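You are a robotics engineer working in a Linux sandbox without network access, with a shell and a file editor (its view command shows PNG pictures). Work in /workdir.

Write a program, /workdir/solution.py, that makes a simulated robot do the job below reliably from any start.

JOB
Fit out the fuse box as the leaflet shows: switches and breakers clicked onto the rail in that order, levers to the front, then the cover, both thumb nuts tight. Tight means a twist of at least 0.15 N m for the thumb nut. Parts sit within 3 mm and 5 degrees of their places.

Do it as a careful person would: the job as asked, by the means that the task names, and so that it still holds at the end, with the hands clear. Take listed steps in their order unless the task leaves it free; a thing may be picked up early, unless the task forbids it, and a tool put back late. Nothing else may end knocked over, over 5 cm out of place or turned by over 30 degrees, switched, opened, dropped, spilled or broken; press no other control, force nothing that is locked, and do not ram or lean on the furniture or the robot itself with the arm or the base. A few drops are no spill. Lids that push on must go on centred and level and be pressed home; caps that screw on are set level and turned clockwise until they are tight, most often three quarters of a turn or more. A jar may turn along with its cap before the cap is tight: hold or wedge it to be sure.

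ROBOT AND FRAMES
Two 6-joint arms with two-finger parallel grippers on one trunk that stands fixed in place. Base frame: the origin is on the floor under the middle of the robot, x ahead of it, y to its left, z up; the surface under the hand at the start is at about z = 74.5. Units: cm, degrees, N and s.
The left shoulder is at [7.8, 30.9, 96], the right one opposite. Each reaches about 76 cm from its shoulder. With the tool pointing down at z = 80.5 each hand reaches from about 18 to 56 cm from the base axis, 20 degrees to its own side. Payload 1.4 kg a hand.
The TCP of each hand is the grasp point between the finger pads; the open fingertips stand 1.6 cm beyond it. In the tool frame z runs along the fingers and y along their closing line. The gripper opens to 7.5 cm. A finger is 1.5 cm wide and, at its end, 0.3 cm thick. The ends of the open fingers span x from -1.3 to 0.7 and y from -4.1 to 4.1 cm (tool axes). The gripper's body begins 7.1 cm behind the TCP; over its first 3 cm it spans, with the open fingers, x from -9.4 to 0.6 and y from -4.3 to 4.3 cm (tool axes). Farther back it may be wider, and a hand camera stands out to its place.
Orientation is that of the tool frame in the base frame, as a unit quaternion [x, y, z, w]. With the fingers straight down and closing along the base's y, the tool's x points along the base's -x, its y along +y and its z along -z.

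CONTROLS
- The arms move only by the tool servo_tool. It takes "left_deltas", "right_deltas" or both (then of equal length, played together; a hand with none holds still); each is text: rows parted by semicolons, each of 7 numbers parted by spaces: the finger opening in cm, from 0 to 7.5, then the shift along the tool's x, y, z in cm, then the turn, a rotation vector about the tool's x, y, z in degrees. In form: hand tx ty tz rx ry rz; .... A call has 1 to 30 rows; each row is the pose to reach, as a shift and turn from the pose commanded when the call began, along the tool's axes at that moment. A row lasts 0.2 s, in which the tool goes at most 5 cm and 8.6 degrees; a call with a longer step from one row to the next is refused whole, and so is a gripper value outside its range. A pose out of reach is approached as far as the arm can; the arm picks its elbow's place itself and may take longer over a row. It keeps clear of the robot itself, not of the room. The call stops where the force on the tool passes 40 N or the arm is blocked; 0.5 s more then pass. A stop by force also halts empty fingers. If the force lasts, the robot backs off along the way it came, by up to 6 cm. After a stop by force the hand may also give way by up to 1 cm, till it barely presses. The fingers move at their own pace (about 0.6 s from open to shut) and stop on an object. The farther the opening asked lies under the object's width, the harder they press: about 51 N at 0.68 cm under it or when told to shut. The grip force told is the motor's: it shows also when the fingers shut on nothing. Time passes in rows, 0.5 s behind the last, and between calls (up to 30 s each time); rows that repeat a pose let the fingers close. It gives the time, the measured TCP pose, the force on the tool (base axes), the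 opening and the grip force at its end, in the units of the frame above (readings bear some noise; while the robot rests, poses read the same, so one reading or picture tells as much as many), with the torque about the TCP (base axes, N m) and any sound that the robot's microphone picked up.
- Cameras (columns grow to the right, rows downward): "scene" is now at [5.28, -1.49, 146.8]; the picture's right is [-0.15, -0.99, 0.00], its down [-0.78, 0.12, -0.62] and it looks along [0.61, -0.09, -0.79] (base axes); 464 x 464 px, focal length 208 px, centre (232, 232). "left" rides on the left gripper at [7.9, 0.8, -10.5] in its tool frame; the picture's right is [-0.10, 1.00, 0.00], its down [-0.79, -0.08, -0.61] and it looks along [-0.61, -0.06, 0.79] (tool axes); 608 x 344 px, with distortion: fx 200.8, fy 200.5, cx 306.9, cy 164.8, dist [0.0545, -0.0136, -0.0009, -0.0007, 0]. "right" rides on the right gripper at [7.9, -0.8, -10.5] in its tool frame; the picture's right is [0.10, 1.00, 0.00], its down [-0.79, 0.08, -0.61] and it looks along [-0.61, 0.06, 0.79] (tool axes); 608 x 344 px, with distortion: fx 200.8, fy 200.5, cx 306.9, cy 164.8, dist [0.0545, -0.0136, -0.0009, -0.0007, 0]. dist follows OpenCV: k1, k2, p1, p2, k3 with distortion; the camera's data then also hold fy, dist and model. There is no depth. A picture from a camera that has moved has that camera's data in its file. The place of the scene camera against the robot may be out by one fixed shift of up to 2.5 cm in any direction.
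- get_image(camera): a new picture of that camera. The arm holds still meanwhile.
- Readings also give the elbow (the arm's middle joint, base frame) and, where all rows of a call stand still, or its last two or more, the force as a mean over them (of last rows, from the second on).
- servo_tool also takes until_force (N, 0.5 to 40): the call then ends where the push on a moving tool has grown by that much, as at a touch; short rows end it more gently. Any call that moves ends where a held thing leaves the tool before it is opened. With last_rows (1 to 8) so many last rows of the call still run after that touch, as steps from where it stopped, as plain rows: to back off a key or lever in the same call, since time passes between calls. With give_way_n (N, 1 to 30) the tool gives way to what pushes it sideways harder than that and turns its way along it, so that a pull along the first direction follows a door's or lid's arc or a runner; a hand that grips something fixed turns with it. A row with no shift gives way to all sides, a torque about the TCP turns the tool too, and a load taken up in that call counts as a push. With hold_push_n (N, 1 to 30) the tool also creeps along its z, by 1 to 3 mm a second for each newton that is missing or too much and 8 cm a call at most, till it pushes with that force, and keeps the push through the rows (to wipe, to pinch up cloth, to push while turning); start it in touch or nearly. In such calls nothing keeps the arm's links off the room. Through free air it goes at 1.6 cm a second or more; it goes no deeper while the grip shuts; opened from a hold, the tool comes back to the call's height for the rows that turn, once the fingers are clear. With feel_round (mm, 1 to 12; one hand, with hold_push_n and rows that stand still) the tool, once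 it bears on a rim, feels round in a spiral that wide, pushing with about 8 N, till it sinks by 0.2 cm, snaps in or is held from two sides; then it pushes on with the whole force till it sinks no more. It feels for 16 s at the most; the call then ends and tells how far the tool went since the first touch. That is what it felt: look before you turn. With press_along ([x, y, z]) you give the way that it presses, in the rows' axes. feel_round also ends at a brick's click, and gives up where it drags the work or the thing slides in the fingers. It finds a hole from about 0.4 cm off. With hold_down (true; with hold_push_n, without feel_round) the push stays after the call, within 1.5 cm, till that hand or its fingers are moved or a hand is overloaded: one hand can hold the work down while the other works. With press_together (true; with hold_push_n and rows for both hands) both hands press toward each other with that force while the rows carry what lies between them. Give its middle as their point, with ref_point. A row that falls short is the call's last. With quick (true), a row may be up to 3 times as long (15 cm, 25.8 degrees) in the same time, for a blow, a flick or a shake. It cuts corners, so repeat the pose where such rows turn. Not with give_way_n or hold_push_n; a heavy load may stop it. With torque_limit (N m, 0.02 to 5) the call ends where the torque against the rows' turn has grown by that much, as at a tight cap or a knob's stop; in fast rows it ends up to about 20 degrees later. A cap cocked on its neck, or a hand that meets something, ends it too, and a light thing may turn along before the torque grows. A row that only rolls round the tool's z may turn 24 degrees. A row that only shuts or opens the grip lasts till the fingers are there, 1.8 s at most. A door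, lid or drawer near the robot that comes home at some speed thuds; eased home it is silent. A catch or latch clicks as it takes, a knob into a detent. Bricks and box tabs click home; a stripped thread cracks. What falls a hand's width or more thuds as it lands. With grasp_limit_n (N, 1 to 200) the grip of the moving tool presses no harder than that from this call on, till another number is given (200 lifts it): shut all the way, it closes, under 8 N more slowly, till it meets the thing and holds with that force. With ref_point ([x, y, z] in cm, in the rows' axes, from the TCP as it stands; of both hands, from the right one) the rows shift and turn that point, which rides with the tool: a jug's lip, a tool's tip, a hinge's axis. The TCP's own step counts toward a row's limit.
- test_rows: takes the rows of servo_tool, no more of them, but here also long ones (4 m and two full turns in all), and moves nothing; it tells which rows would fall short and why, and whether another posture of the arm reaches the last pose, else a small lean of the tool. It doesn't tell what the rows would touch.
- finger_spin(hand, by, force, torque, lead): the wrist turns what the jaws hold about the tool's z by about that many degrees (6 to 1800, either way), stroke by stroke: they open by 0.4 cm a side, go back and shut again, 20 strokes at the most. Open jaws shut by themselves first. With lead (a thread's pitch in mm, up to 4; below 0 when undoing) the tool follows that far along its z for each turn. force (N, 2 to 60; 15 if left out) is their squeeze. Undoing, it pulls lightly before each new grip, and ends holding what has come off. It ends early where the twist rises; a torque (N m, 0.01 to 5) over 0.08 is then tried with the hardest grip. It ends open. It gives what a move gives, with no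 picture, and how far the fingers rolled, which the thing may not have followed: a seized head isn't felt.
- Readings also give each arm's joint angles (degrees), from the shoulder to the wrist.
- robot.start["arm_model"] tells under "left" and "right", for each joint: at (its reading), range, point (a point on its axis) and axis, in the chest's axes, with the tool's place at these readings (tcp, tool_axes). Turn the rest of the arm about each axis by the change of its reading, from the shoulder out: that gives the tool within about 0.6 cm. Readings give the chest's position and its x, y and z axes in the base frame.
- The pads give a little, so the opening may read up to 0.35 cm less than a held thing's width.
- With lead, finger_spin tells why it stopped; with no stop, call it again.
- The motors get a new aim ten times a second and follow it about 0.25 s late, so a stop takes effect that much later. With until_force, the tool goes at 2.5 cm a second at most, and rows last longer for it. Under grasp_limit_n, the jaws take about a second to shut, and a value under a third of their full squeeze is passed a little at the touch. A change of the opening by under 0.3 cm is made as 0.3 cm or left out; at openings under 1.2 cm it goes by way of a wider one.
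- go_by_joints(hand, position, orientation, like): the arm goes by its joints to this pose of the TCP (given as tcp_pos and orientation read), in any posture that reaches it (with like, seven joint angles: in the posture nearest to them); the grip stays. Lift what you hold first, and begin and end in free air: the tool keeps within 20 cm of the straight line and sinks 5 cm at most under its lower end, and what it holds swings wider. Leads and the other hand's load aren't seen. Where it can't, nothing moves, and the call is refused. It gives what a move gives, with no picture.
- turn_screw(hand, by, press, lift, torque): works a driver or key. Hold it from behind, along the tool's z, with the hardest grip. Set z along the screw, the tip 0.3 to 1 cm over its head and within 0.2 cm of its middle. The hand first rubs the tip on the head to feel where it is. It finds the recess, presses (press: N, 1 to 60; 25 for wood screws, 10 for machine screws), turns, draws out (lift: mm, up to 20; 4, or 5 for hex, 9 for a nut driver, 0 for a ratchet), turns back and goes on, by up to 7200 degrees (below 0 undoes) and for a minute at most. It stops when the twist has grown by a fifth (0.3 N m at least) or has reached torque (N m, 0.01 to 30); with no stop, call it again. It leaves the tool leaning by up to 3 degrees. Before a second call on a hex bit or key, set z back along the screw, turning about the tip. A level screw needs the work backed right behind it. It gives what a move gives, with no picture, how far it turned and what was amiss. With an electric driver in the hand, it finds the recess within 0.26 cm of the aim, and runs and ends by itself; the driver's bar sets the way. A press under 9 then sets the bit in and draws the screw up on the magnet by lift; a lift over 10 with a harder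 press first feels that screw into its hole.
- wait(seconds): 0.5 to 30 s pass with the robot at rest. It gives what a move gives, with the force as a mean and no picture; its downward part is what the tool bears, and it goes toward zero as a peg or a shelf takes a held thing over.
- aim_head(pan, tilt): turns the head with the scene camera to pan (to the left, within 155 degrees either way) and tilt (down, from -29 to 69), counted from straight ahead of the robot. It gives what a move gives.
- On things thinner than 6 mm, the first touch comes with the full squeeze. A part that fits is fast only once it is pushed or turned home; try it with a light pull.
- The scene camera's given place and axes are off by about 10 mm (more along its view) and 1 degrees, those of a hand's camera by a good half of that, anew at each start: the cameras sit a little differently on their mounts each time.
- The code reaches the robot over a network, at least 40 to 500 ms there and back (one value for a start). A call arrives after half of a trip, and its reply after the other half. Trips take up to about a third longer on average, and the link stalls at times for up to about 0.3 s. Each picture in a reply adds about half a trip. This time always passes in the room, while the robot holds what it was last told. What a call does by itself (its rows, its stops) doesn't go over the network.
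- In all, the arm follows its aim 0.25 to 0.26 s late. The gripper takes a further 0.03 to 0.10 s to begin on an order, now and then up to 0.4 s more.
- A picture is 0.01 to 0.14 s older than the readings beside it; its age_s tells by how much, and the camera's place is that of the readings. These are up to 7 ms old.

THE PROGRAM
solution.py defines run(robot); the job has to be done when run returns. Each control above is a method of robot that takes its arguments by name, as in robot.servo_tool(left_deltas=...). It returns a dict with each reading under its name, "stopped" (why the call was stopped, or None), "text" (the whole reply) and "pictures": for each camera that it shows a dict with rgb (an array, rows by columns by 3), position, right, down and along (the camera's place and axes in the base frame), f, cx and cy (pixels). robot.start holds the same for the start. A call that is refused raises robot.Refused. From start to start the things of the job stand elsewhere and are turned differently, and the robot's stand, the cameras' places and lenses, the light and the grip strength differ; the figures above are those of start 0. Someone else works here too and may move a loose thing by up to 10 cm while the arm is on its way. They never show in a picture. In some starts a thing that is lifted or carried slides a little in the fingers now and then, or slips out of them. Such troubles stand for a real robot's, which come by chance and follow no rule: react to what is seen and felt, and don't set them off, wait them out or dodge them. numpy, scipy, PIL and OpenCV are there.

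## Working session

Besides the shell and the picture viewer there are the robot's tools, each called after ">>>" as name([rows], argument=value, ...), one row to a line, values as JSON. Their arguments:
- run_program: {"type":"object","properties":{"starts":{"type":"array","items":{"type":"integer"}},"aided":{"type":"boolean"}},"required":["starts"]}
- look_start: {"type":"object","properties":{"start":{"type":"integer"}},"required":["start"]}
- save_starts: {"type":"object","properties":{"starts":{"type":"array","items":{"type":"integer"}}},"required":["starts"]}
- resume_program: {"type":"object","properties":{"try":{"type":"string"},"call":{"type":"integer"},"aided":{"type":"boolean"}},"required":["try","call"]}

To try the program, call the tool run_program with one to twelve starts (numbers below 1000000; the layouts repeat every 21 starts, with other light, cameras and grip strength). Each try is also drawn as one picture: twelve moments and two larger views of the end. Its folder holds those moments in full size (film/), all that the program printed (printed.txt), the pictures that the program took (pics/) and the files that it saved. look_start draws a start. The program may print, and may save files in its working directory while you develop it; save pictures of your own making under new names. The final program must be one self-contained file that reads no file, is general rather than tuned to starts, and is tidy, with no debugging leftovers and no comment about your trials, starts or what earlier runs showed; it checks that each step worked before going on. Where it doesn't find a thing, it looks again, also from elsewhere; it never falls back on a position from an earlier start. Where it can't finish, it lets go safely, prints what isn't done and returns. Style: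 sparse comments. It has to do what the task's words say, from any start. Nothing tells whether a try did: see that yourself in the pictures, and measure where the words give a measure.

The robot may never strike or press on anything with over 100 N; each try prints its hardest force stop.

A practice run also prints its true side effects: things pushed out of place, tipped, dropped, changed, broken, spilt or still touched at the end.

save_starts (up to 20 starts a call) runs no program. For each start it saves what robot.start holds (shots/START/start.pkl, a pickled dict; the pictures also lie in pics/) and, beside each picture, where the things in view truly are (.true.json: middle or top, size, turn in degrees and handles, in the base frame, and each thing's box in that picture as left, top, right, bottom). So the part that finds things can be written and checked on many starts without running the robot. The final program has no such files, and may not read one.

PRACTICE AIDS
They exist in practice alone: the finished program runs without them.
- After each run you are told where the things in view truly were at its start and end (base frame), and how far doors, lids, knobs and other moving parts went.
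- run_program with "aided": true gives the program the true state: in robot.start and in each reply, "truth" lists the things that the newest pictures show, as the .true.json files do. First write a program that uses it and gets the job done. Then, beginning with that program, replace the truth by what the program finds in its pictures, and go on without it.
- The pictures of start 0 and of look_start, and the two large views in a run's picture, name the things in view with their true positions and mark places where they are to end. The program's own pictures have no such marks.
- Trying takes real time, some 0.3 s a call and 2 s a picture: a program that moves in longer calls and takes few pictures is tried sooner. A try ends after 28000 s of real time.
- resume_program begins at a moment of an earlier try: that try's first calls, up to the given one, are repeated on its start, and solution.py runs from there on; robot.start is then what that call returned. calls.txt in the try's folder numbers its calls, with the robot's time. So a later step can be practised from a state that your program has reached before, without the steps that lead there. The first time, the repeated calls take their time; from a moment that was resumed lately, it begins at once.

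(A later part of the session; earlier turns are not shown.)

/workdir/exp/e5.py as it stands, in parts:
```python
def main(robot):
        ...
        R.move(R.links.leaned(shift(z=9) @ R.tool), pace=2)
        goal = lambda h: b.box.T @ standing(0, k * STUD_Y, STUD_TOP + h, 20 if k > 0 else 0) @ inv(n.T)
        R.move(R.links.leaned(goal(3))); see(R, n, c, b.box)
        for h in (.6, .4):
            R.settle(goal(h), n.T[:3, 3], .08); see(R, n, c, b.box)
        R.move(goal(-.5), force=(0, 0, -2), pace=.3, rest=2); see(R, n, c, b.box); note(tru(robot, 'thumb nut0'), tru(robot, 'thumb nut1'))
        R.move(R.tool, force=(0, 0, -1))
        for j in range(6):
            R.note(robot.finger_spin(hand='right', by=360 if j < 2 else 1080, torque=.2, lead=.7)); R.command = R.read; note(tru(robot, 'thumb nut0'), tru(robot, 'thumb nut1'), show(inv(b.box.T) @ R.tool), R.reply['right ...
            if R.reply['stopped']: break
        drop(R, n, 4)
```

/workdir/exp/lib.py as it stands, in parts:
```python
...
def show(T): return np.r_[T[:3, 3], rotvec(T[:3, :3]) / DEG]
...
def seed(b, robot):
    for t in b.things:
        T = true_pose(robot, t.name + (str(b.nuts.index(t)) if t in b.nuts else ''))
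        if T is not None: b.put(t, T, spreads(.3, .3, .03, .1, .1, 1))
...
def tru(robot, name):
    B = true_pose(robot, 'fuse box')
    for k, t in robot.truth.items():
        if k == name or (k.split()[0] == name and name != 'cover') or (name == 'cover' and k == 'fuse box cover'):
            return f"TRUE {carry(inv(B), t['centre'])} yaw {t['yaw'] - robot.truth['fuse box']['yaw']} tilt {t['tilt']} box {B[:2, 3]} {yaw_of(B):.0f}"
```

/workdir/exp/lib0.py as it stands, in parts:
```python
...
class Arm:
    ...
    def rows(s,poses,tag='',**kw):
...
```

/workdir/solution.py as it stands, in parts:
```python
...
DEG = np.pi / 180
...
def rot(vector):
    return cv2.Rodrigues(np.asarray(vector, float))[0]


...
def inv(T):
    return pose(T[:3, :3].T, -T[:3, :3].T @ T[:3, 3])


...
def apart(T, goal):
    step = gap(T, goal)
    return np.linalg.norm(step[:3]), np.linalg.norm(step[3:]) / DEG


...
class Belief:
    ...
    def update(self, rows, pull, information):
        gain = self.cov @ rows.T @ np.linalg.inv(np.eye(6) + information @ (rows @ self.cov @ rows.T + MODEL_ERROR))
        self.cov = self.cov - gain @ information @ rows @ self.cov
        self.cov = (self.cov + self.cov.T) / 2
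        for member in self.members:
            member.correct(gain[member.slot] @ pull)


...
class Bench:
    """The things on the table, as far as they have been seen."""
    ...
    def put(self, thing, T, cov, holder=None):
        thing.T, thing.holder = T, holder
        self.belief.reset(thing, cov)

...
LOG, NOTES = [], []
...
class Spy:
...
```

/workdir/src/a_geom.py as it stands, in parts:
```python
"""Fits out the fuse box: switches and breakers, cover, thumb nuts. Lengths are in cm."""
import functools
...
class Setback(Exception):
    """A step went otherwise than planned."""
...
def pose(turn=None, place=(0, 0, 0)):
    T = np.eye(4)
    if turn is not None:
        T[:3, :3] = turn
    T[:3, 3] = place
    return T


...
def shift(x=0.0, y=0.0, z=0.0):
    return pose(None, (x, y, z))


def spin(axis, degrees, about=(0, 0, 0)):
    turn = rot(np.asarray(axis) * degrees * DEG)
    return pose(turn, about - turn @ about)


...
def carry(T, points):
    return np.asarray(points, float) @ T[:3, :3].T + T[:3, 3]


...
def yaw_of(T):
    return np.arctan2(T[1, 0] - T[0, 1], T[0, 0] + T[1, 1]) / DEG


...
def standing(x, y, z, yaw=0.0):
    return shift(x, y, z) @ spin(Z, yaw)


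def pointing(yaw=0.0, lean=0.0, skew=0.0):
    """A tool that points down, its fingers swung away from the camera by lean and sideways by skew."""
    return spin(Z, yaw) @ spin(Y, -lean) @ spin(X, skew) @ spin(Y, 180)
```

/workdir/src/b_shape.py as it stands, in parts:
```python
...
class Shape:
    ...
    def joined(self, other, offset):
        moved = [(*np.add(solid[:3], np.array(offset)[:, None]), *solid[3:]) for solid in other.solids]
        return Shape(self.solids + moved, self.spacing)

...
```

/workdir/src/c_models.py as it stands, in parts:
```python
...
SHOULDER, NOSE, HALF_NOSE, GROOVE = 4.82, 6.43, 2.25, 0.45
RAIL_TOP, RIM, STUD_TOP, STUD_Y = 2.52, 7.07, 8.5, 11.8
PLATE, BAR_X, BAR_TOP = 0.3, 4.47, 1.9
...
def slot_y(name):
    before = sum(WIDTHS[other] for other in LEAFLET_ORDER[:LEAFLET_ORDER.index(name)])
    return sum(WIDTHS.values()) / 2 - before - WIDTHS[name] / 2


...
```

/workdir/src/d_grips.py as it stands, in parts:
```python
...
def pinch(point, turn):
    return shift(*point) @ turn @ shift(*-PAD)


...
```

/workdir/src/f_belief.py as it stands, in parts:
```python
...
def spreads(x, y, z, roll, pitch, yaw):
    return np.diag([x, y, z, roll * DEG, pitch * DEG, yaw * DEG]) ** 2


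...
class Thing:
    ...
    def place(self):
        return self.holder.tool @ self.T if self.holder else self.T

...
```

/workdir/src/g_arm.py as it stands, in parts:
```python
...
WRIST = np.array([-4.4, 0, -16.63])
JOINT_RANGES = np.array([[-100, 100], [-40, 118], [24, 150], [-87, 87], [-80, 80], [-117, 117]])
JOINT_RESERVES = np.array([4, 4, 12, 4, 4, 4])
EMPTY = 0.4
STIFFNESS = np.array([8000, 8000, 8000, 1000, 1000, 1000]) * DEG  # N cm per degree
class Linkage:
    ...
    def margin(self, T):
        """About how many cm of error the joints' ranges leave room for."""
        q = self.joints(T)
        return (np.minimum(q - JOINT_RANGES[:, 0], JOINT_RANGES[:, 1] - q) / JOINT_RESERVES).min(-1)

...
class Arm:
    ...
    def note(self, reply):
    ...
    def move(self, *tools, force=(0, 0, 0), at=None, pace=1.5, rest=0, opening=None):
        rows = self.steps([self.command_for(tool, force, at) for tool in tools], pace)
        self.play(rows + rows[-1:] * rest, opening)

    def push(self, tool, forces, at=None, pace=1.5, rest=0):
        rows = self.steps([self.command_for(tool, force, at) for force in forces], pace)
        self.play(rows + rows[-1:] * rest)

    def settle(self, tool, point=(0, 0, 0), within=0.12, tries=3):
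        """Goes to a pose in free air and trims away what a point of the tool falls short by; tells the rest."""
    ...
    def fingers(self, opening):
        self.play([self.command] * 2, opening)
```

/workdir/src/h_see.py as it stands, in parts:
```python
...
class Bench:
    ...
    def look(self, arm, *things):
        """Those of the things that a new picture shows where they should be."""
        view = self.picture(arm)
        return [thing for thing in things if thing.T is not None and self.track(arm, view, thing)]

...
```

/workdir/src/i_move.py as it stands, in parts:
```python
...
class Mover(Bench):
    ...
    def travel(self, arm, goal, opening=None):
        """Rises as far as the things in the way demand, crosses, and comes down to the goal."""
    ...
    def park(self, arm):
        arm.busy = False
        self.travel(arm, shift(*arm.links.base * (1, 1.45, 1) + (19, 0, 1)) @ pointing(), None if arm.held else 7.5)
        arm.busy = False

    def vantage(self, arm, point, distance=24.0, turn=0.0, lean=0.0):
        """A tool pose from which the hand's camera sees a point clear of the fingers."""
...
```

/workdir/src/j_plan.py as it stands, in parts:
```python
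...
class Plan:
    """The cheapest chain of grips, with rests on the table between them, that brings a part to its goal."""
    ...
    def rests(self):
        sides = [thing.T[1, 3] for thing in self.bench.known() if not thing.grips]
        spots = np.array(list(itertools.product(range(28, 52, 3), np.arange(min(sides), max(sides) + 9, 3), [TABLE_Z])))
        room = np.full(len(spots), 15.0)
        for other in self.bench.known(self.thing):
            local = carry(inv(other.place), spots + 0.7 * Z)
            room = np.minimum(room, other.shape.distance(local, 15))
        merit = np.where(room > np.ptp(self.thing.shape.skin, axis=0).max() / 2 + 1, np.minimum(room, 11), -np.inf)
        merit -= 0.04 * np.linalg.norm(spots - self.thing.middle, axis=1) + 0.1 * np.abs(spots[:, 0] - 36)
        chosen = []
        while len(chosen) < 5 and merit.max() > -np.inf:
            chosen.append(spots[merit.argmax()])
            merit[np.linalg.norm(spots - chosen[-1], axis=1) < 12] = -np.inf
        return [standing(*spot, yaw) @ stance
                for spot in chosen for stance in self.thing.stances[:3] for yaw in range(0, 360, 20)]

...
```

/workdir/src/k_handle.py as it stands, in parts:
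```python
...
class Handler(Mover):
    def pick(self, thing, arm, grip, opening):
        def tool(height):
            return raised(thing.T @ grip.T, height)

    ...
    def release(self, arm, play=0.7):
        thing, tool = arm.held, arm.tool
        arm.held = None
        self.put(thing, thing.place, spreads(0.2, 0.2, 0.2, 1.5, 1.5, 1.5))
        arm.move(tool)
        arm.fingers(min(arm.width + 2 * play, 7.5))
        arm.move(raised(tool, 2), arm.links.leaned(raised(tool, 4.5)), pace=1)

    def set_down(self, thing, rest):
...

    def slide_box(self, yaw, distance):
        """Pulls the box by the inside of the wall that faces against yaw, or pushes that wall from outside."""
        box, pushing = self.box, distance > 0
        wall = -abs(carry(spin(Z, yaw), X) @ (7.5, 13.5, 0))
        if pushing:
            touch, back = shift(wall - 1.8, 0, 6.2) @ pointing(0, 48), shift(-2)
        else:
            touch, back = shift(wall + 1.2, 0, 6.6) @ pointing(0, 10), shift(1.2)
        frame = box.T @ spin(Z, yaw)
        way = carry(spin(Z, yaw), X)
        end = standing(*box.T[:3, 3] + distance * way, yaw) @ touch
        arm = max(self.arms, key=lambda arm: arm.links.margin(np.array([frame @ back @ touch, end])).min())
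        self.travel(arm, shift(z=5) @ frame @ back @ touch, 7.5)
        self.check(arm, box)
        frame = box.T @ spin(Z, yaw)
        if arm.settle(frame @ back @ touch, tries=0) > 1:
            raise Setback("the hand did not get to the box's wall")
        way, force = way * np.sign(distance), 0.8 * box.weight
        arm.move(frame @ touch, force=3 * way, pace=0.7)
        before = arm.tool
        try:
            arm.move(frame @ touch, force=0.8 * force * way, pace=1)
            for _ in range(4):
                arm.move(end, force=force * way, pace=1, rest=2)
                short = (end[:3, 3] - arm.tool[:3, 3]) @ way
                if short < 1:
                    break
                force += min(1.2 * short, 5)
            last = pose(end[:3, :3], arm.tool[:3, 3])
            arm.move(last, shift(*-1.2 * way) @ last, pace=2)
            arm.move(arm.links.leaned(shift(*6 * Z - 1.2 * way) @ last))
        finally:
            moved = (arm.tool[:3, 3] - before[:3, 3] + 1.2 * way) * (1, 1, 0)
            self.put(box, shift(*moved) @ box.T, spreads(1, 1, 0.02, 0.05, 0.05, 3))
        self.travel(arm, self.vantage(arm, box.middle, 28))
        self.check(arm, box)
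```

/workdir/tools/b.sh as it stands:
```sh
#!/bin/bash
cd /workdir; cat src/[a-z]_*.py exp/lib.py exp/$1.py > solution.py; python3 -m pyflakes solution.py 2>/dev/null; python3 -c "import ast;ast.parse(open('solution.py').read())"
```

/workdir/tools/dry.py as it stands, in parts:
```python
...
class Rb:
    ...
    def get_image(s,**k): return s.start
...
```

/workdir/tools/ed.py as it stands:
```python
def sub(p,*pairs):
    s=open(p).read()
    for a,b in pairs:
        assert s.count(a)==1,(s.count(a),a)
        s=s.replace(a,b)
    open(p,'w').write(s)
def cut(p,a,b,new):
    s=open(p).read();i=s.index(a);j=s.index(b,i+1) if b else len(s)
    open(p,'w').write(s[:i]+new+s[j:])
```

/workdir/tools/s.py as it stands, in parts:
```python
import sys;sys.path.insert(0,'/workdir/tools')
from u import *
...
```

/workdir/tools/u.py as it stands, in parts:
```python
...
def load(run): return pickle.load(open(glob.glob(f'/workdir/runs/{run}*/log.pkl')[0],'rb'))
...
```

```bash
cd /workdir; python3 - <<'E'
import sys;sys.path.insert(0,'/workdir/tools')
from ed import *
cut('src/k_handle.py','    def slide_box(',None,'''    def slide_box(self, yaw, distance):
        """Moves the box along yaw by its near wall: pulled with open fingers from inside, or pushed with shut ones."""
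        box, way = self.box, carry(spin(Z, yaw), X)
        wall = -abs(way @ (7.5, 13.5, 0))
        if distance > 0:
            aside = np.clip(yaw_of(box.T) * DEG * (200 / distance + 5), -4, 4)
            touches = [shift(wall - 0.9, aside, 5.6) @ spin(Y, -20) @ pointing(turn) for turn in (90, -90)]
        else:
            touches = [shift(wall + 1.2, 0, 6.6) @ pointing(0, lean) for lean in (8, 16)]
        goal = standing(*box.T[:3, 3] + distance * way, yaw)
        way = way * np.sign(distance)
        back = shift(*-1.3 * way)
        arm, touch = max(itertools.product(self.arms, touches), key=lambda pair: min(
            *pair[0].links.margin(np.array([box.T @ spin(Z, yaw), goal]) @ pair[1]), 3))
        self.travel(arm, shift(z=5) @ back @ box.T @ spin(Z, yaw) @ touch, 0 if distance > 0 else 7.5)
        self.check(arm, box)
        begin = box.T @ spin(Z, yaw) @ touch
        end = pose((goal @ touch)[:3, :3], begin[:3, 3] + abs(distance) * way)
        if arm.settle(back @ begin, tries=0) > 1.2:
            raise Setback("the hand did not get to the box's wall")
        force = 0.85 * box.weight
        try:
            arm.push(begin, [2 * way, 0.8 * force * way], pace=0.8)
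            for _ in range(4):
                arm.move(end, force=force * way, pace=1, rest=2)
                short = (end[:3, 3] - arm.tool[:3, 3]) @ way
                if short < 1:
                    break
                force += min(1.2 * short, 5)
        finally:
            moved = (arm.tool[:3, 3] - begin[:3, 3]) * (1, 1, 0)
            self.put(box, shift(*moved) @ box.T, spreads(1, 1, 0.02, 0.05, 0.05, 4))
        last = pose(end[:3, :3], arm.tool[:3, 3])
        arm.move(last, back @ last, pace=2)
        self.travel(arm, self.vantage(arm, box.middle, 28))
        self.check(arm, box)
''')
E
cat > src/m_job.py <<'E'


# ---------------------------------------------------------------- the job

WORK_PLACE = np.array([38.0, -2.0])


class Job(Handler):
    def goal(self, thing):
        if thing is self.cover:
            return self.box.T @ shift(z=RIM)
        if thing in self.nuts:
            return self.box.T @ shift(0, STUD_Y if thing is self.nuts[1] else -STUD_Y, STUD_TOP)
        return self.box.T @ shift(0, slot_y(thing.name), RAIL_TOP - GROOVE)

    def over(self, thing, height, aside=0.0):
        """The tool pose that holds a part over its place."""
        return self.goal(thing) @ shift(0, -aside, height) @ inv(thing.T)

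    def offset(self, thing):
        return inv(self.goal(thing)) @ thing.place

    def seat_breaker(self, part):
        arm, box = part.holder, self.box
        self.travel(arm, self.over(part, 8, 1))
        self.check(arm, part, box)
        arm.move(self.over(part, 6, 1), self.over(part, 4, 0.8))
        arm.settle(self.over(part, 3.4, 0.6), part.T[:3, 3], 0.2, 2)
        self.check(arm, part, box)
        height = 3.1 if part is self.breakers[-1] else 1.2
        arm.settle(self.over(part, height, 0.3), part.T[:3, 3], 0.15)
        back, left, foot = self.goal(part)[:3, (0, 1, 3)].T
        arm.move(self.over(part, height), force=left, at=foot + (height + 1.5) * Z, pace=0.5)
        arm.move(self.over(part, 0), force=left - 2.5 * Z, at=foot + 3 * Z, pace=0.4, rest=1)
        self.check(arm, part, box)
        if self.offset(part)[2, 3] > 0.3:
            arm.push(self.over(part, 0), [2 * k * back + left - 3 * Z for k in (1, -1, 0)], foot, pace=0.4, rest=1)
            self.check(arm, part, box)
        if np.any(np.abs(self.offset(part)[:3, 3]) > (0.25, 0.35, 0.36)):
            raise Setback(f"the {part.name} part did not drop onto the rail")
        arm.heard = ""
        for force in (20, 28, 35):
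            arm.push(self.over(part, 0), [0.5 * left - force * Z], foot, rest=2)
            if "snap" in arm.heard:
                break
        arm.push(self.over(part, 0), [-2 * Z], foot)
        self.release(arm)
        self.check(arm, part, box)

    def seat_cover(self, cover):
        arm, box = cover.holder, self.box
        self.travel(arm, self.over(cover, 4.5))
        self.check(arm, cover, box)
        for height in (2.8, 1.9, 1.9):
            arm.settle(self.over(cover, height), cover.T[:3, 3], 0.08)
            self.check(arm, cover, box)
        middle = self.goal(cover)[:3, 3]
        arm.move(self.over(cover, 0), force=-1.5 * Z, at=middle, pace=0.3, rest=2)
        self.check(arm, cover, box)
        for size in (1.5, 2.5):
            if self.offset(cover)[2, 3] > 0.2:
                arm.push(self.over(cover, 0), [(size * np.cos(a), size * np.sin(a), -1) for a in range(8)] + [-2 * Z], middle, pace=0.5, rest=2)
                self.check(arm, cover, box)
        self.release(arm)
        self.check(arm, cover, box)
E
cat > exp/e6.py <<'E'
def main(robot):
    b = Job(robot); L, R = b.left, b.right
    for a in b.arms: a.busy = False
    b.park(R); robot.get_image(camera='scene')
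    seed(b, robot); home = b.box.T
    _check = b.check
    def check(arm, *things):
        try: _check(arm, *things)
        except Setback:
            if things[0] is b.box: raise
        t = things[0]
        if t.grips: note('REL', t.name, show(b.offset(t)), *([tru(robot, 'thumb nut%d' % k) for k in (0, 1)] if t in b.nuts else [tru(robot, t.name)]))
        else: note('BOX', tru(robot, 'fuse box'))
    b.check = check
    b.travel(L, b.vantage(L, b.rack.middle + 4 * Z, 28)); b.look(L, b.rack, *b.breakers)
    b.travel(R, b.vantage(R, b.tray.middle, 26)); b.look(R, b.cover, b.tray, *b.nuts)
    b.travel(R, b.vantage(R, b.box.middle, 28)); b.look(R, b.box)
    b.slide_box(0, WORK_PLACE[0] - b.box.T[0, 3])
    if b.box.T[1, 3] < -4: b.slide_box(-90, b.box.T[1, 3] - WORK_PLACE[1])
    def bring(t, goal=None):
        for _ in range(4):
            if not t.holder:
                p = Plan(b, t, b.goal(t)); b.pick(t, p.arm, p.grip, p.opening); b.check(p.arm, t)
            p = Plan(b, t, b.goal(t))
            if p.rest is None: return
            b.set_down(t, p.rest)
    for t in b.breakers if home[1, 3] < -20 else []:
        bring(t); b.seat_breaker(t); b.box.shape = b.box.shape.joined(t.shape, (0, slot_y(t.name), RAIL_TOP - GROOVE)); t.T = None; b.box.weight += t.weight
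    bring(b.cover); b.seat_cover(b.cover)
    for n in b.nuts:
        bring(n); A = n.holder
        b.travel(A, b.over(n, 3)); b.check(A, n, b.box, b.cover)
        for h in (.6, .4):
            A.settle(b.over(n, h), n.T[:3, 3], .08); b.check(A, n, b.box, b.cover)
        A.move(b.over(n, -.5), force=(0, 0, -2), at=b.goal(n)[:3, 3], pace=.3, rest=2); b.check(A, n, b.box, b.cover)
        if n is b.nuts[1]:
            b.release(A); b.check(A, n, b.box, b.cover); A = L
            T = lambda h: shift(*b.goal(n)[:2, 3], n.T[2, 3] + h) @ pinch((0, 0, 2.2), pointing(-30))
            b.travel(L, T(4), 4); b.check(A, n, b.box, b.cover); L.settle(T(2)); b.check(A, n, b.box, b.cover); L.settle(T(0))
        else: A.move(A.tool, force=(0, 0, -1)); A.held = None; b.put(n, n.place, spreads(.1, .1, .3, 1, 1, 1))
        for j in range(7):
            A.note(robot.finger_spin(hand=A.side, by=360 if j < 2 else 1080, torque=.2, lead=.7)); A.command = A.read; A.opening = A.width
            note(show(inv(b.box.T) @ A.tool), A.reply[A.side + '_wrist_torque']); stop = A.reply['stopped']; b.check(A, n, b.box)
            if stop: break
        A.fingers(4); A.move(shift(z=4) @ A.tool); b.check(A, n, b.box, b.cover)
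    b.box.shape = b.box.shape.joined(b.cover.shape, (0, 0, RIM)); b.cover.T = None
    for n, k in zip(b.nuts, (-1, 1)): b.box.shape = b.box.shape.joined(n.shape, (0, k * STUD_Y, RIM + PLATE)); n.T = None
    b.box.weight += 1.2
    for _ in range(3):
        d = b.box.T[1, 3] - home[1, 3] - 1
        if d > 1.5: b.slide_box(-90, min(d, 11))
    for _ in range(3):
        d = home[0, 3] - 1 - b.box.T[0, 3]
        if d > 1.5: b.slide_box(0, min(d, 11))
E
cat tools/dry.py; python3 -c "
import json,glob
for n in range(21):
    t=json.load(open(glob.glob(f'/workdir/shots/{n}/pics/*scene.true.json')[0]))
    if n==0: print(str(t)[:700])
    t=t if isinstance(t,list) else t['things']
    print(n,[(x['name'][-5:],x['centre'][:2]) for x in t if x['name'] in('fuse box','breaker board','fuse box cover')])
" | cut -c1-700
```

```text
import sys,pickle,numpy as np
ns={}
exec(open('/workdir/solution.py').read(),ns)
class Rb:
    start=pickle.load(open(f'/workdir/shots/{sys.argv[1]}/start.pkl','rb'))
    def servo_tool(s,**k): return s.start
    def get_image(s,**k): return s.start
import io,contextlib
f=io.StringIO()
with contextlib.redirect_stdout(f): ns['main'](Rb())
print([l for l in f.getvalue().split('\n') if 'unreach' in l])
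{'time_s': 0.0, 'things': [{'name': 'fuse box cover', 'centre': [53.5, -55.5, 77.5], 'size': [27.0, 15.0, 1.9], 'yaw': -90.0, 'tilt': 0, 'foot_top_z': [76.6, 78.5], 'box': [315, 210, 377, 246]}, {'name': 'red main switch', 'centre': [60.1, 17.3, 79.3], 'size': [3.6, 8.2, 7.3], 'yaw': -84.0, 'tilt': 0, 'foot_top_z': [75.6, 82.9], 'box': [158, 224, 172, 248]}, {'name': 'orange safety switch', 'centre': [58.6, 32.2, 79.3], 'size': [3.6, 8.2, 7.3], 'yaw': -84.0, 'tilt': 0, 'foot_top_z': [75.6, 82.9], 'box': [117, 232, 134, 257]}, {'name': 'purple breaker', 'centre': [48.1, 20.7, 79.3], 'size': [1.8, 8.2, 7.3], 'yaw': -84.0, 'tilt': 0, 'foot_top_z': [75.6, 82.9], 'box': [150, 250, 160, 276]}, {'n
0 [('cover', [53.5, -55.5]), ('e box', [54.0, -22.5]), ('board', [53.6, 24.2])]
1 [('cover', [49.3, -36.0]), ('board', [46.0, 44.1]), ('e box', [49.0, -2.5])]
2 [('cover', [53.5, -46.5]), ('e box', [54.0, -12.5]), ('board', [53.7, 34.3])]
3 [('cover', [54.6, -36.5]), ('board', [53.1, 44.3])]
4 [('cover', [48.5, -45.5]), ('e box', [49.0, -12.5]), ('board', [49.4, 34.0])]
5 [('cover', [53.5, -40.5]), ('board', [52.8, 39.4])]
6 [('cover', [53.5, -45.5]), ('e box', [54.0, -12.5]), ('board', [53.7, 34.3])]
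7 [('cover', [53.5, -40.5]), ('e box', [54.0, -7.5]), ('board', [54.1, 38.9])]
8 [('cover', [48.5, -35.5]), ('board', [47.9, 42.8])]
9 [('cover', [48.5, -40.5]), ('e box', [49.0, -7.5]), ('board', [47.0, 39.2])]
10 [('cover', [48.5, -40.5]), ('board', [48.4, 38.6])]
11 [('cover', [55.2, -46.4]), ('board', [51.4, 34.6])]
12 [('cover', [48.5, -35.5]), ('e box', [49.0, -2.5]), ('board', [48.0, 43.9])]
13 [('cover', [53.5, -35.5]), ('board', [52.1, 44.3])]
14 [('cover', [53.5, -40.5]), ('board', [53.5, 38.5])]
15 [('cover', [48.5, -40.5]), ('board', [48.5, 38.5])]
16 [('cover', [53.5, -45.5]), ('e box', [54.0, -12.5]), ('board', [53.5, 33.3])]
17 [('cover', [48.5, -40.5]), ('board', [48.5, 38.5])]
18 [('cover', [53.5, -50.5]), ('e box', [54.0, -17.5]), ('board', [53.9, 29.5])]
19 [('cover', [53.5, -40.5]), ('e box', [54.0, -7.5]), ('board', [52.2, 39.0])]
20 [('cover', [53.5, -45.5]), ('board', [53.8, 33.1])]
```

```bash
cd /workdir; cat > tools/dry.py <<'E'
# dry.py start : kinematic dry run of solution.py, notes -> /tmp/dry.txt
import sys,pickle,json,glob,numpy as np
exec(open('/workdir/solution.py').read())
STIFFNESS=STIFFNESS*1e4
def truth(n):
    out={}
    for m in (n,n+21):
      for f in glob.glob(f'/workdir/shots/{m}/pics/*.true.json'):
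        for t in json.load(open(f))['things']: out[t['name'],round(t['centre'][1])]=t
    out=list(out.values());c=[t for t in out if t['name']=='fuse box cover'][0]['centre'];names=[t['name'] for t in out]
    mk=lambda name,x,y,z:dict(name=name,centre=[x,y,z+1],foot_top_z=[z,z+2],yaw=-90,tilt=0)
    x,y=(49 if c[0]<51 else 54),round((c[1]+35.5)/5)*5-2.5
    if 'fuse box' not in names: out.append(mk('fuse box',x,y,74.5))
    if 'cover board' not in names: out.append(mk('cover board',x-2.5,y-33,74.5))
    if names.count('thumb nut')<2: out=[t for t in out if t['name']!='thumb nut']+[mk('thumb nut',x-11,y-33+k,75.4) for k in(5,-5)]
    return out
class Rb:
    Refused=ValueError
    def __init__(s,n):
        s.start=pickle.load(open(f'/workdir/shots/{n}/start.pkl','rb'));s.start['truth']=truth(n);s.r={k:v for k,v in s.start.items() if k!='truth'};s.w=0
        s.T={a:pose(Rotation.from_quat(s.r[a+'_orientation']).as_matrix(),s.r[a+'_tcp_pos']) for a in('left','right')}
    def servo_tool(s,**k):
        a='left' if 'left_deltas' in k else 'right';rows=np.array([r.split() for r in k[a+'_deltas'].split(';')],float);P=np.eye(4)
        for r in rows:
            T=pose(rot(r[4:]*DEG),r[1:4]);d=apart(P,T);assert d[0]<=5 and d[1]<=8.6,d;P=T
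        s.T[a]=s.T[a]@P;s.r=dict(s.r,text='heard: snap',stopped=None,clock=s.r['clock']+.2*len(rows)+.7)
        s.r.update({a+'_tcp_pos':s.T[a][:3,3].round(2),a+'_orientation':Rotation.from_matrix(s.T[a][:3,:3]).as_quat(),a+'_grip_width':rows[-1,0] or s.w})
        return s.r
    def get_image(s,**k): return s.r
    aim_head=get_image
    def finger_spin(s,**k): return dict(s.r,stopped='the twist reached')
_pick=Handler.pick
def pick(self,thing,arm,grip,*a): R.w=grip.width;return _pick(self,thing,arm,grip,*a)
Handler.pick=pick;Bench.picture=lambda *a:None;Bench.track=lambda *a:True
R=Rb(int(sys.argv[1]))
try: main(Spy(R))
finally: open('/tmp/dry.txt','w').write('\n'.join(NOTES));print(len(LOG),R.r['clock'])
E
tools/b.sh e6; time python3 tools/dry.py 0; grep -E "PLAN|SETB" /tmp/dry.txt | cut -c1-330
```

```text
270 428.0999999999977
[21] PLAN red l w3.5 at [60. 17. 81.] z[ 0.5  0.1 -0.9] m3.6 c0.6 > l w3.5 at [31. 25. 80.] z[ 0.1  0.5 -0.9] m1.4 c1.5 > l w4.5 at [31. 26. 81.] z[ 0. -0. -1.] m2.1 c0.4 > l w4.5 at [38.  4. 83.] z[ 0. -0. -1.] m4.6 c0.5 18 0.5s
[27] PLAN red l w3.5 at [31. 25. 80.] z[ 0.1  0.5 -0.9] m1.4 c1.2 > l w4.5 at [31. 26. 81.] z[ 0. -0. -1.] m2.1 c0.4 > l w4.5 at [38.  4. 83.] z[ 0. -0. -1.] m4.6 c0.5 3 0.4s
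[35] PLAN red l w4.5 at [31. 25. 81.] z[ 0.  0. -1.] m2.1 c0.4 > l w4.5 at [38.  4. 83.] z[ 0. -0. -1.] m4.6 c0.5 2 0.4s
[42] PLAN red l w4.5 at [38.  4. 83.] z[-0. -0. -1.] m4.6 c0.1 1 0.4s
[55] PLAN orange l w3.5 at [58. 32. 81.] z[ 0.3  0.  -1. ] m2.0 c0.4 > l w3.5 at [31. 28. 80.] z[-0.   0.3 -1. ] m1.2 c1.7 > l w4.5 at [31. 28. 81.] z[ 0.  0. -1.] m2.0 c0.5 > l w4.5 at [38.  1. 83.] z[ 0. -0. -1.] m3.7 c0.5 12 0.5s
[61] PLAN orange l w3.5 at [31. 28. 80.] z[-0.   0.3 -1. ] m1.2 c1.4 > l w4.5 at [31. 28. 81.] z[ 0.  0. -1.] m2.0 c0.5 > l w4.5 at [38.  1. 83.] z[ 0. -0. -1.] m3.7 c0.5 3 0.4s
[69] PLAN orange l w4.5 at [31. 28. 81.] z[ 0. -0. -1.] m2.0 c0.5 > l w4.5 at [38.  1. 83.] z[ 0. -0. -1.] m3.7 c0.5 2 0.4s
[76] PLAN orange l w4.5 at [38.  1. 83.] z[-0. -0. -1.] m3.7 c0.1 1 0.4s
[89] PLAN purple l w4.5 at [48. 20. 82.] z[ 0.  -0.2 -1. ] m5.0 c0.4 > l w4.5 at [38. -2. 83.] z[ 0.  -0.2 -1. ] m4.2 c0.4 4 0.5s
[95] PLAN purple l w4.5 at [38. -2. 83.] z[ 0.  -0.2 -1. ] m4.2 c0.2 1 0.4s
[108] PLAN yellow l w4.5 at [47. 32. 82.] z[ 0.  -0.2 -1. ] m5.0 c0.5 > l w4.5 at [38. -4. 83.] z[ 0.  -0.2 -1. ] m3.8 c0.4 4 0.5s
[114] PLAN yellow l w4.5 at [38. -4. 83.] z[ 0.  -0.2 -1. ] m3.8 c0.2 1 0.4s
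[127] PLAN blue l w1.7 at [59. 25. 81.] z[ 0.5  0.1 -0.9] m4.5 c0.5 > l w1.7 at [31. 25. 80.] z[ 0.1  0.5 -0.9] m1.4 c1.5 > l w4.5 at [31. 25. 81.] z[ 0.2 -0.  -1. ] m1.2 c1.3 > l w4.5 at [38. -6. 83.] z[ 0.  -0.2 -1. ] m3.2 c0.4 18 0.6s
[133] PLAN blue l w1.7 at [31. 25. 80.] z[ 0.1  0.5 -0.9] m1.4 c1.2 > l w4.5 at [31. 25. 81.] z[ 0.2 -0.  -1. ] m1.2 c1.3 > l w4.5 at [38. -6. 83.] z[ 0.  -0.2 -1. ] m3.2 c0.4 5 0.5s
[141] PLAN blue l w4.5 at [31. 25. 81.] z[ 0.2 -0.  -1. ] m1.2 c1.3 > l w4.5 at [38. -6. 83.] z[ 0.  -0.2 -1. ] m3.2 c0.4 4 0.5s
[148] PLAN blue l w4.5 at [38. -6. 83.] z[ 0.  -0.2 -1. ] m3.2 c0.2 1 0.4s
[161] PLAN black l w4.5 at [49. 15. 82.] z[ 0.  -0.2 -1. ] m4.3 c0.4 > l w4.5 at [38. -8. 83.] z[ 0.  -0.2 -1. ] m2.6 c0.3 4 0.5s
[167] PLAN black l w4.5 at [38. -8. 83.] z[ 0.  -0.2 -1. ] m2.6 c0.1 1 0.4s
[180] PLAN green l w4.5 at [48. 26. 82.] z[ 0.  -0.2 -1. ] m5.1 c0.5 > l w4.5 at [38. -9. 83.] z[ 0.  -0.2 -1. ] m1.8 c0.7 8 0.5s
[186] PLAN green l w4.5 at [38. -9. 83.] z[ 0.  -0.2 -1. ] m1.8 c0.5 1 0.4s
[199] PLAN cover r w1.2 at [ 58. -56.  79.] z[ 0.2  0.  -1. ] m1.0 c3.4 > r w1.2 at [42. -2. 84.] z[ 0.2  0.  -1. ] m4.0 c1.8 2 0.1s
[206] PLAN cover r w1.2 at [42. -2. 84.] z[ 0.2  0.  -1. ] m4.0 c0.2 1 0.1s
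[216] PLAN thumb nut r w2.3 at [ 43. -50.  78.] z[ 0. -0. -1.] m4.0 c0.0 > r w2.3 at [ 38. -14.  86.] z[ 0. -0. -1.] m4.8 c0.1 2 0.8s
[222] PLAN thumb nut r w2.3 at [ 38. -14.  86.] z[-0. -0. -1.] m4.8 c0.1 1 0.8s
[230] PLAN thumb nut r w2.3 at [ 43. -61.  78.] z[ 0.2  0.2 -1. ] m3.5 c0.5 > r w2.3 at [38. 10. 86.] z[ 0.2  0.2 -1. ] m2.2 c0.3 2 0.8s
[236] PLAN thumb nut r w2.3 at [38. 10. 86.] z[ 0.2  0.2 -1. ] m2.2 c0.1 1 0.8s
[270] SETBACK the hand did not get to the box's wallTraceback (most recent call last):
  File "/workdir/tools/dry.py", line 36, in <module>
    try: main(Spy(R))
         ~~~~^^^^^^^^
  File "<string>", line 1360, in main
  File "<string>", line 1143, in slide_box
Setback: the hand did not get to the box's wall

real	0m17.950s
user	0m18.071s
sys	0m0.084s
```

```bash
cd /workdir; tail -16 /tmp/dry.txt | cut -c1-150
```

```text
[259] BOX TRUE [0.  0.  4.3] yaw 0.0 tilt 0 box [ 54.  -22.5] 0
[260] servo l t=407.7 [38.   2.7 89.1] F [-0.5, -0.4, 0.1] g 2.34 0.1   heard: snap
[261] servo l t=409.0 [38.   2.7 85.1] F [-0.5, -0.4, 0.1] g 2.34 0.1   heard: snap
[261] BOX TRUE [0.  0.  4.3] yaw 0.0 tilt 0 box [ 54.  -22.5] 0
[262] servo l t=410.7 [38.   2.7 80.1] F [-0.5, -0.4, 0.1] g 2.34 0.1   heard: snap
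[263] servo l t=411.8 [38.   1.4 80.1] F [-0.5, -0.4, 0.1] g 2.34 0.1   heard: snap
[264] servo l t=414.7 [38.  -7.1 80.1] F [-0.5, -0.4, 0.1] g 2.34 0.1   heard: snap
[265] servo l t=415.6 [38.  -5.8 80.1] F [-0.5, -0.4, 0.1] g 2.34 0.1   heard: snap
[266] servo l t=417.3 [38.  -5.8 88.1] F [-0.5, -0.4, 0.1] g 2.34 0.1   heard: snap
[267] servo l t=418.8 [ 31.52 -16.73  94.88] F [-0.5, -0.4, 0.1] g 2.34 0.1   heard: snap
[267] BOX TRUE [0.  0.  4.3] yaw 0.0 tilt 0 box [ 54.  -22.5] 0
[268] servo l t=423.1 [25.01 43.47 96.99] F [-0.5, -0.4, 0.1] g 7.5 0.1   heard: snap
[269] servo r t=426.4 [ 28.3 -21.5  85.1] F [-0.9, -0.3, 0.1] g 2.34 0.1   heard: snap
[269] BOX TRUE [0.  0.  4.3] yaw 0.0 tilt 0 box [ 54.  -22.5] 0
[270] servo r t=428.1 [ 29.6  -20.49  80.91] F [-0.9, -0.3, 0.1] g 2.34 0.1   heard: snap
[270] SETBACK the hand did not get to the box's wall
```

```bash
cd /workdir; python3 - <<'E'
import sys;sys.path.insert(0,'/workdir/tools')
from ed import *
sub('src/g_arm.py',('[24, 150]','[24, 168]'),('JOINT_RESERVES = np.array([4, 4, 12, 4, 4, 4])\n',''),
('(np.minimum(q - JOINT_RANGES[:, 0], JOINT_RANGES[:, 1] - q) / JOINT_RESERVES).min(-1)','np.minimum((q - JOINT_RANGES[:, 0]) / (1, 1, 3, 1, 1, 1), JOINT_RANGES[:, 1] - q).min(-1) / 4'))
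sub('src/j_plan.py',('0.1 * np.abs(spots[:, 0] - 36)','0.05 * (spots[:, 0] - 39) ** 2'),('np.minimum(room, 11)','np.minimum(room, 10)'))
E
tools/b.sh e6; python3 tools/dry.py 0; grep -E "PLAN|SETB" /tmp/dry.txt | cut -c1-330 | head -1;python3 tools/dry.py 12; grep -E "PLAN|SETB" /tmp/dry.txt | cut -c1-330
```

```text
284 449.89999999999753
[21] PLAN red l w3.5 at [60. 17. 81.] z[ 0.5  0.1 -0.9] m3.6 c0.6 > l w3.5 at [34. 22. 80.] z[ 0.5  0.  -0.9] m4.9 c0.6 > l w4.5 at [34. 23. 81.] z[ 0.  -0.2 -1. ] m8.6 c0.2 > l w4.5 at [38.  4. 83.] z[ 0.  -0.2 -1. ] m5.6 c0.2 9 0.4s
74 124.90000000000016
[14] PLAN cover r w1.2 at [ 53. -36.  79.] z[ 0.  0. -1.] m3.9 c0.2 > r w1.2 at [42. -2. 84.] z[ 0.  0. -1.] m2.8 c0.1 2 0.1s
[21] PLAN cover r w1.2 at [42. -3. 84.] z[-0. -0. -1.] m2.8 c0.1 1 0.1s
[30] PLAN thumb nut r w2.3 at [ 38. -30.  78.] z[ 0.  0. -1.] m7.1 c0.0 > r w2.3 at [ 38. -14.  86.] z[ 0.  0. -1.] m5.6 c0.0 2 0.8s
[36] PLAN thumb nut r w2.3 at [ 38. -14.  86.] z[-0. -0. -1.] m5.5 c0.0 1 0.8s
[44] PLAN thumb nut r w2.3 at [ 38. -40.  78.] z[ 0. -0. -1.] m6.9 c0.1 > r w2.3 at [38.  9. 86.] z[ 0. -0. -1.] m2.0 c0.4 2 0.8s
[51] PLAN thumb nut r w2.3 at [38.  9. 86.] z[-0.  0. -1.] m2.0 c0.4 1 0.8s
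```

>>> run_program(starts=[0,12,7], aided=true)

```text
start 0: the program ran to its end; ended at 32 s after 15 calls; force stops 0; side effects: sb box is still touched; picture: runs/010_start0/film.png
truly, at the start (base frame, cm): fuse box cover middle [53.5, -55.5, 77.5], turned -90.0 degrees; red main switch middle [60.1, 17.3, 79.3], turned -84.0 degrees; orange safety switch middle [58.6, 32.2, 79.3], turned -84.0 degrees; purple breaker middle [48.1, 20.7, 79.3], turned -84.0 degrees; yellow breaker middle [47.0, 32.1, 79.3], turned -84.0 degrees; blue breaker middle [59.3, 24.8, 79.3], turned -84.0 degrees; black breaker middle [48.6, 15.2, 79.3], turned -84.0 degrees; green breaker middle [47.5, 26.4, 79.3], turned -84.0 degrees; thumb nut middle [43.0, -50.5, 76.8], turned -90.0 degrees; thumb nut middle [43.0, -60.5, 76.8], turned -90.0 degrees; fuse box middle [54.0, -22.5, 78.8], turned -90.0 degrees; breaker board middle [53.6, 24.2, 75.3], turned -84.0 degrees; vice handle middle [59.3, 64.0, 77.7], turned to 0.0 degrees (shut 0.0, open 4900.0)
truly, at the end (base frame, cm): fuse box cover middle [53.5, -55.5, 77.5], turned -90.0 degrees; red main switch middle [60.1, 17.3, 79.3], turned -84.0 degrees; orange safety switch middle [58.6, 32.2, 79.3], turned -84.0 degrees; purple breaker middle [48.1, 20.7, 79.3], turned -84.0 degrees; yellow breaker middle [47.0, 32.1, 79.3], turned -84.0 degrees; blue breaker middle [59.3, 24.8, 79.3], turned -84.0 degrees; black breaker middle [48.6, 15.2, 79.3], turned -84.0 degrees; green breaker middle [47.5, 26.4, 79.3], turned -84.0 degrees; thumb nut middle [43.0, -50.5, 76.8], turned -90.0 degrees; fuse box middle [45.1, -22.4, 78.8], turned -91.0 degrees; cover board middle [51.5, -55.5, 75.5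], turned -90.0 degrees; fuse box leaflet middle [79.6, -21.8, 87.8], turned -81.0 degrees; breaker board middle [53.6, 24.2, 75.3], turned -84.0 degrees; vice handle middle [59.3, 64.0, 77.7], turned to 0.0 degrees (shut 0.0, open 4900.0)
truly, parts that move: vice handle turns from 0 (shut) to 4900 (open) degrees: 0 at the start, 0 to 0 on the way, 0 at the end
le "solution.py", line 1292, in run
    try: main(Spy(robot))
         ~~~~^^^^^^^^^^^^
  File "solution.py", line 1323, in main
    b.slide_box(0, WORK_PLACE[0] - b.box.T[0, 3])
    ~~~~~~~~~~~^^^^^^^^^^^^^^^^^^^^^^^^^^^^^^^^^^
  File "solution.py", line 1147, in slide_box
    arm.move(end, force=force * way, pace=1, rest=2)
    ~~~~~~~~^^^^^^^^^^^^^^^^^^^^^^^^^^^^^^^^^^^^^^^^
  File "solution.py", line 809, in move
    self.play(rows + rows[-1:] * rest, opening)
    ~~~~~~~~~^^^^^^^^^^^^^^^^^^^^^^^^^^^^^^^^^^
  File "solution.py", line 1276, in play
    try: return _play(self, *a, **k)
                ~~~~~^^^^^^^^^^^^^^^
  File "solution.py", line 783, in play
    raise Setback(self.reply["stopped"] or f"the {self.held.name} left the fingers")
<run_path>.Setback: stopped in row 6 (right hand): the arm was blocked (hand on something outside); the commanded pose is now the measured one

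start 12: the program ran to its end; ended at 53 s after 31 calls; force stops 0; side effects: none; picture: runs/010_start12/film.png
truly, at the start (base frame, cm): fuse box cover middle [48.5, -35.5, 77.5], turned -90.0 degrees; red main switch middle [53.9, 36.4, 79.3], turned -89.0 degrees; orange safety switch middle [53.7, 51.4, 79.3], turned -89.0 degrees; purple breaker middle [42.2, 40.8, 79.3], turned -89.0 degrees; yellow breaker middle [42.1, 52.3, 79.3], turned -89.0 degrees; blue breaker middle [53.8, 43.9, 79.3], turned -89.0 degrees; black breaker middle [42.3, 35.3, 79.3], turned -89.0 degrees; green breaker middle [42.2, 46.6, 79.3], turned -89.0 degrees; thumb nut middle [38.0, -30.5, 76.8], turned -90.0 degrees; thumb nut middle [38.0, -40.5, 76.8], turned -90.0 degrees; fuse box middle [49.0, -2.5, 78.8], turned -90.0 degrees; breaker board middle [48.0, 43.9, 75.3], turned -89.0 degrees; cover board middle [46.5, -35.5, 75.5], turned -90.0 degrees
truly, at the end (base frame, cm): fuse box cover middle [48.1, -35.4, 77.5], turned -90.0 degrees; red main switch middle [53.9, 36.4, 79.3], turned -89.0 degrees; orange safety switch middle [53.7, 51.4, 79.3], turned -89.0 degrees; purple breaker middle [42.2, 40.8, 79.3], turned -89.0 degrees; yellow breaker middle [42.1, 52.3, 79.3], turned -89.0 degrees; blue breaker middle [53.8, 43.9, 79.3], turned -89.0 degrees; black breaker middle [42.3, 35.3, 79.3], turned -89.0 degrees; green breaker middle [42.2, 46.6, 79.3], turned -89.0 degrees; thumb nut middle [38.0, -30.5, 76.8], turned -90.0 degrees; thumb nut middle [38.0, -40.5, 76.8], turned -90.0 degrees; cover board middle [46.5, -35.5, 75.5], turned -90.0 degrees; breaker board middle [48.0, 43.9, 75.3], turned -89.0 degrees; fuse box middle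 [40.4, -2.9, 78.8], turned -87.0 degrees
Spy(robot))
         ~~~~^^^^^^^^^^^^
  File "solution.py", line 1334, in main
    bring(b.cover); b.seat_cover(b.cover)
                    ~~~~~~~~~~~~^^^^^^^^^
  File "solution.py", line 1210, in seat_cover
    self.travel(arm, self.over(cover, 4.5))
    ~~~~~~~~~~~^^^^^^^^^^^^^^^^^^^^^^^^^^^^
  File "solution.py", line 945, in travel
    arm.move(*up[1:], pace=2)
    ~~~~~~~~^^^^^^^^^^^^^^^^^
  File "solution.py", line 809, in move
    self.play(rows + rows[-1:] * rest, opening)
    ~~~~~~~~~^^^^^^^^^^^^^^^^^^^^^^^^^^^^^^^^^^
  File "solution.py", line 1276, in play
    try: return _play(self, *a, **k)
                ~~~~~^^^^^^^^^^^^^^^
  File "solution.py", line 783, in play
    raise Setback(self.reply["stopped"] or f"the {self.held.name} left the fingers")
<run_path>.Setback: stopped in row 4 (right hand): the held thing left the tool; the commanded pose is now the measured one

start 7: the program ran to its end; ended at 696 s after 171 calls; force stops 0; side effects: none; picture: runs/010_start7/film.png
truly, at the start (base frame, cm): fuse box cover middle [53.5, -40.5, 77.5], turned -90.0 degrees; red main switch middle [59.7, 31.3, 79.3], turned -91.0 degrees; orange safety switch middle [60.0, 46.3, 79.3], turned -91.0 degrees; purple breaker middle [48.2, 36.1, 79.3], turned -91.0 degrees; yellow breaker middle [48.5, 47.6, 79.3], turned -91.0 degrees; blue breaker middle [59.9, 38.8, 79.3], turned -91.0 degrees; black breaker middle [48.1, 30.6, 79.3], turned -91.0 degrees; green breaker middle [48.3, 41.9, 79.3], turned -91.0 degrees; thumb nut middle [43.0, -35.5, 76.8], turned -90.0 degrees; thumb nut middle [43.0, -45.5, 76.8], turned -90.0 degrees; fuse box middle [54.0, -7.5, 78.8], turned -90.0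 degrees; breaker board middle [54.1, 38.9, 75.3], turned -91.0 degrees; cover board middle [51.5, -40.5, 75.5], turned -90.0 degrees
truly, at the end (base frame, cm): fuse box cover middle [52.7, -7.0, 82.6], turned -90.0 degrees; red main switch middle [59.7, 31.3, 79.3], turned -91.0 degrees; orange safety switch middle [60.0, 46.3, 79.3], turned -91.0 degrees; purple breaker middle [48.2, 36.1, 79.3], turned -91.0 degrees; yellow breaker middle [48.5, 47.6, 79.3], turned -91.0 degrees; blue breaker middle [59.9, 38.8, 79.3], turned -91.0 degrees; black breaker middle [48.1, 30.6, 79.3], turned -91.0 degrees; green breaker middle [48.3, 41.9, 79.3], turned -91.0 degrees; thumb nut middle [52.6, -18.8, 83.4], turned -103.0 degrees; thumb nut middle [52.9, 4.8, 83.4], turned -104.0 degrees; fuse box middle [52.8, -7.0, 78.8], turned -91.0 degrees; fuse box leaflet middle [79.2, 1.5, 87.8], turned -84.0 degrees; breaker board middle [54.1, 38.9, 75.3], turned -91.0 degrees; cover board middle [51.5, -40.5, 75.5], turned -90.0 degrees
```

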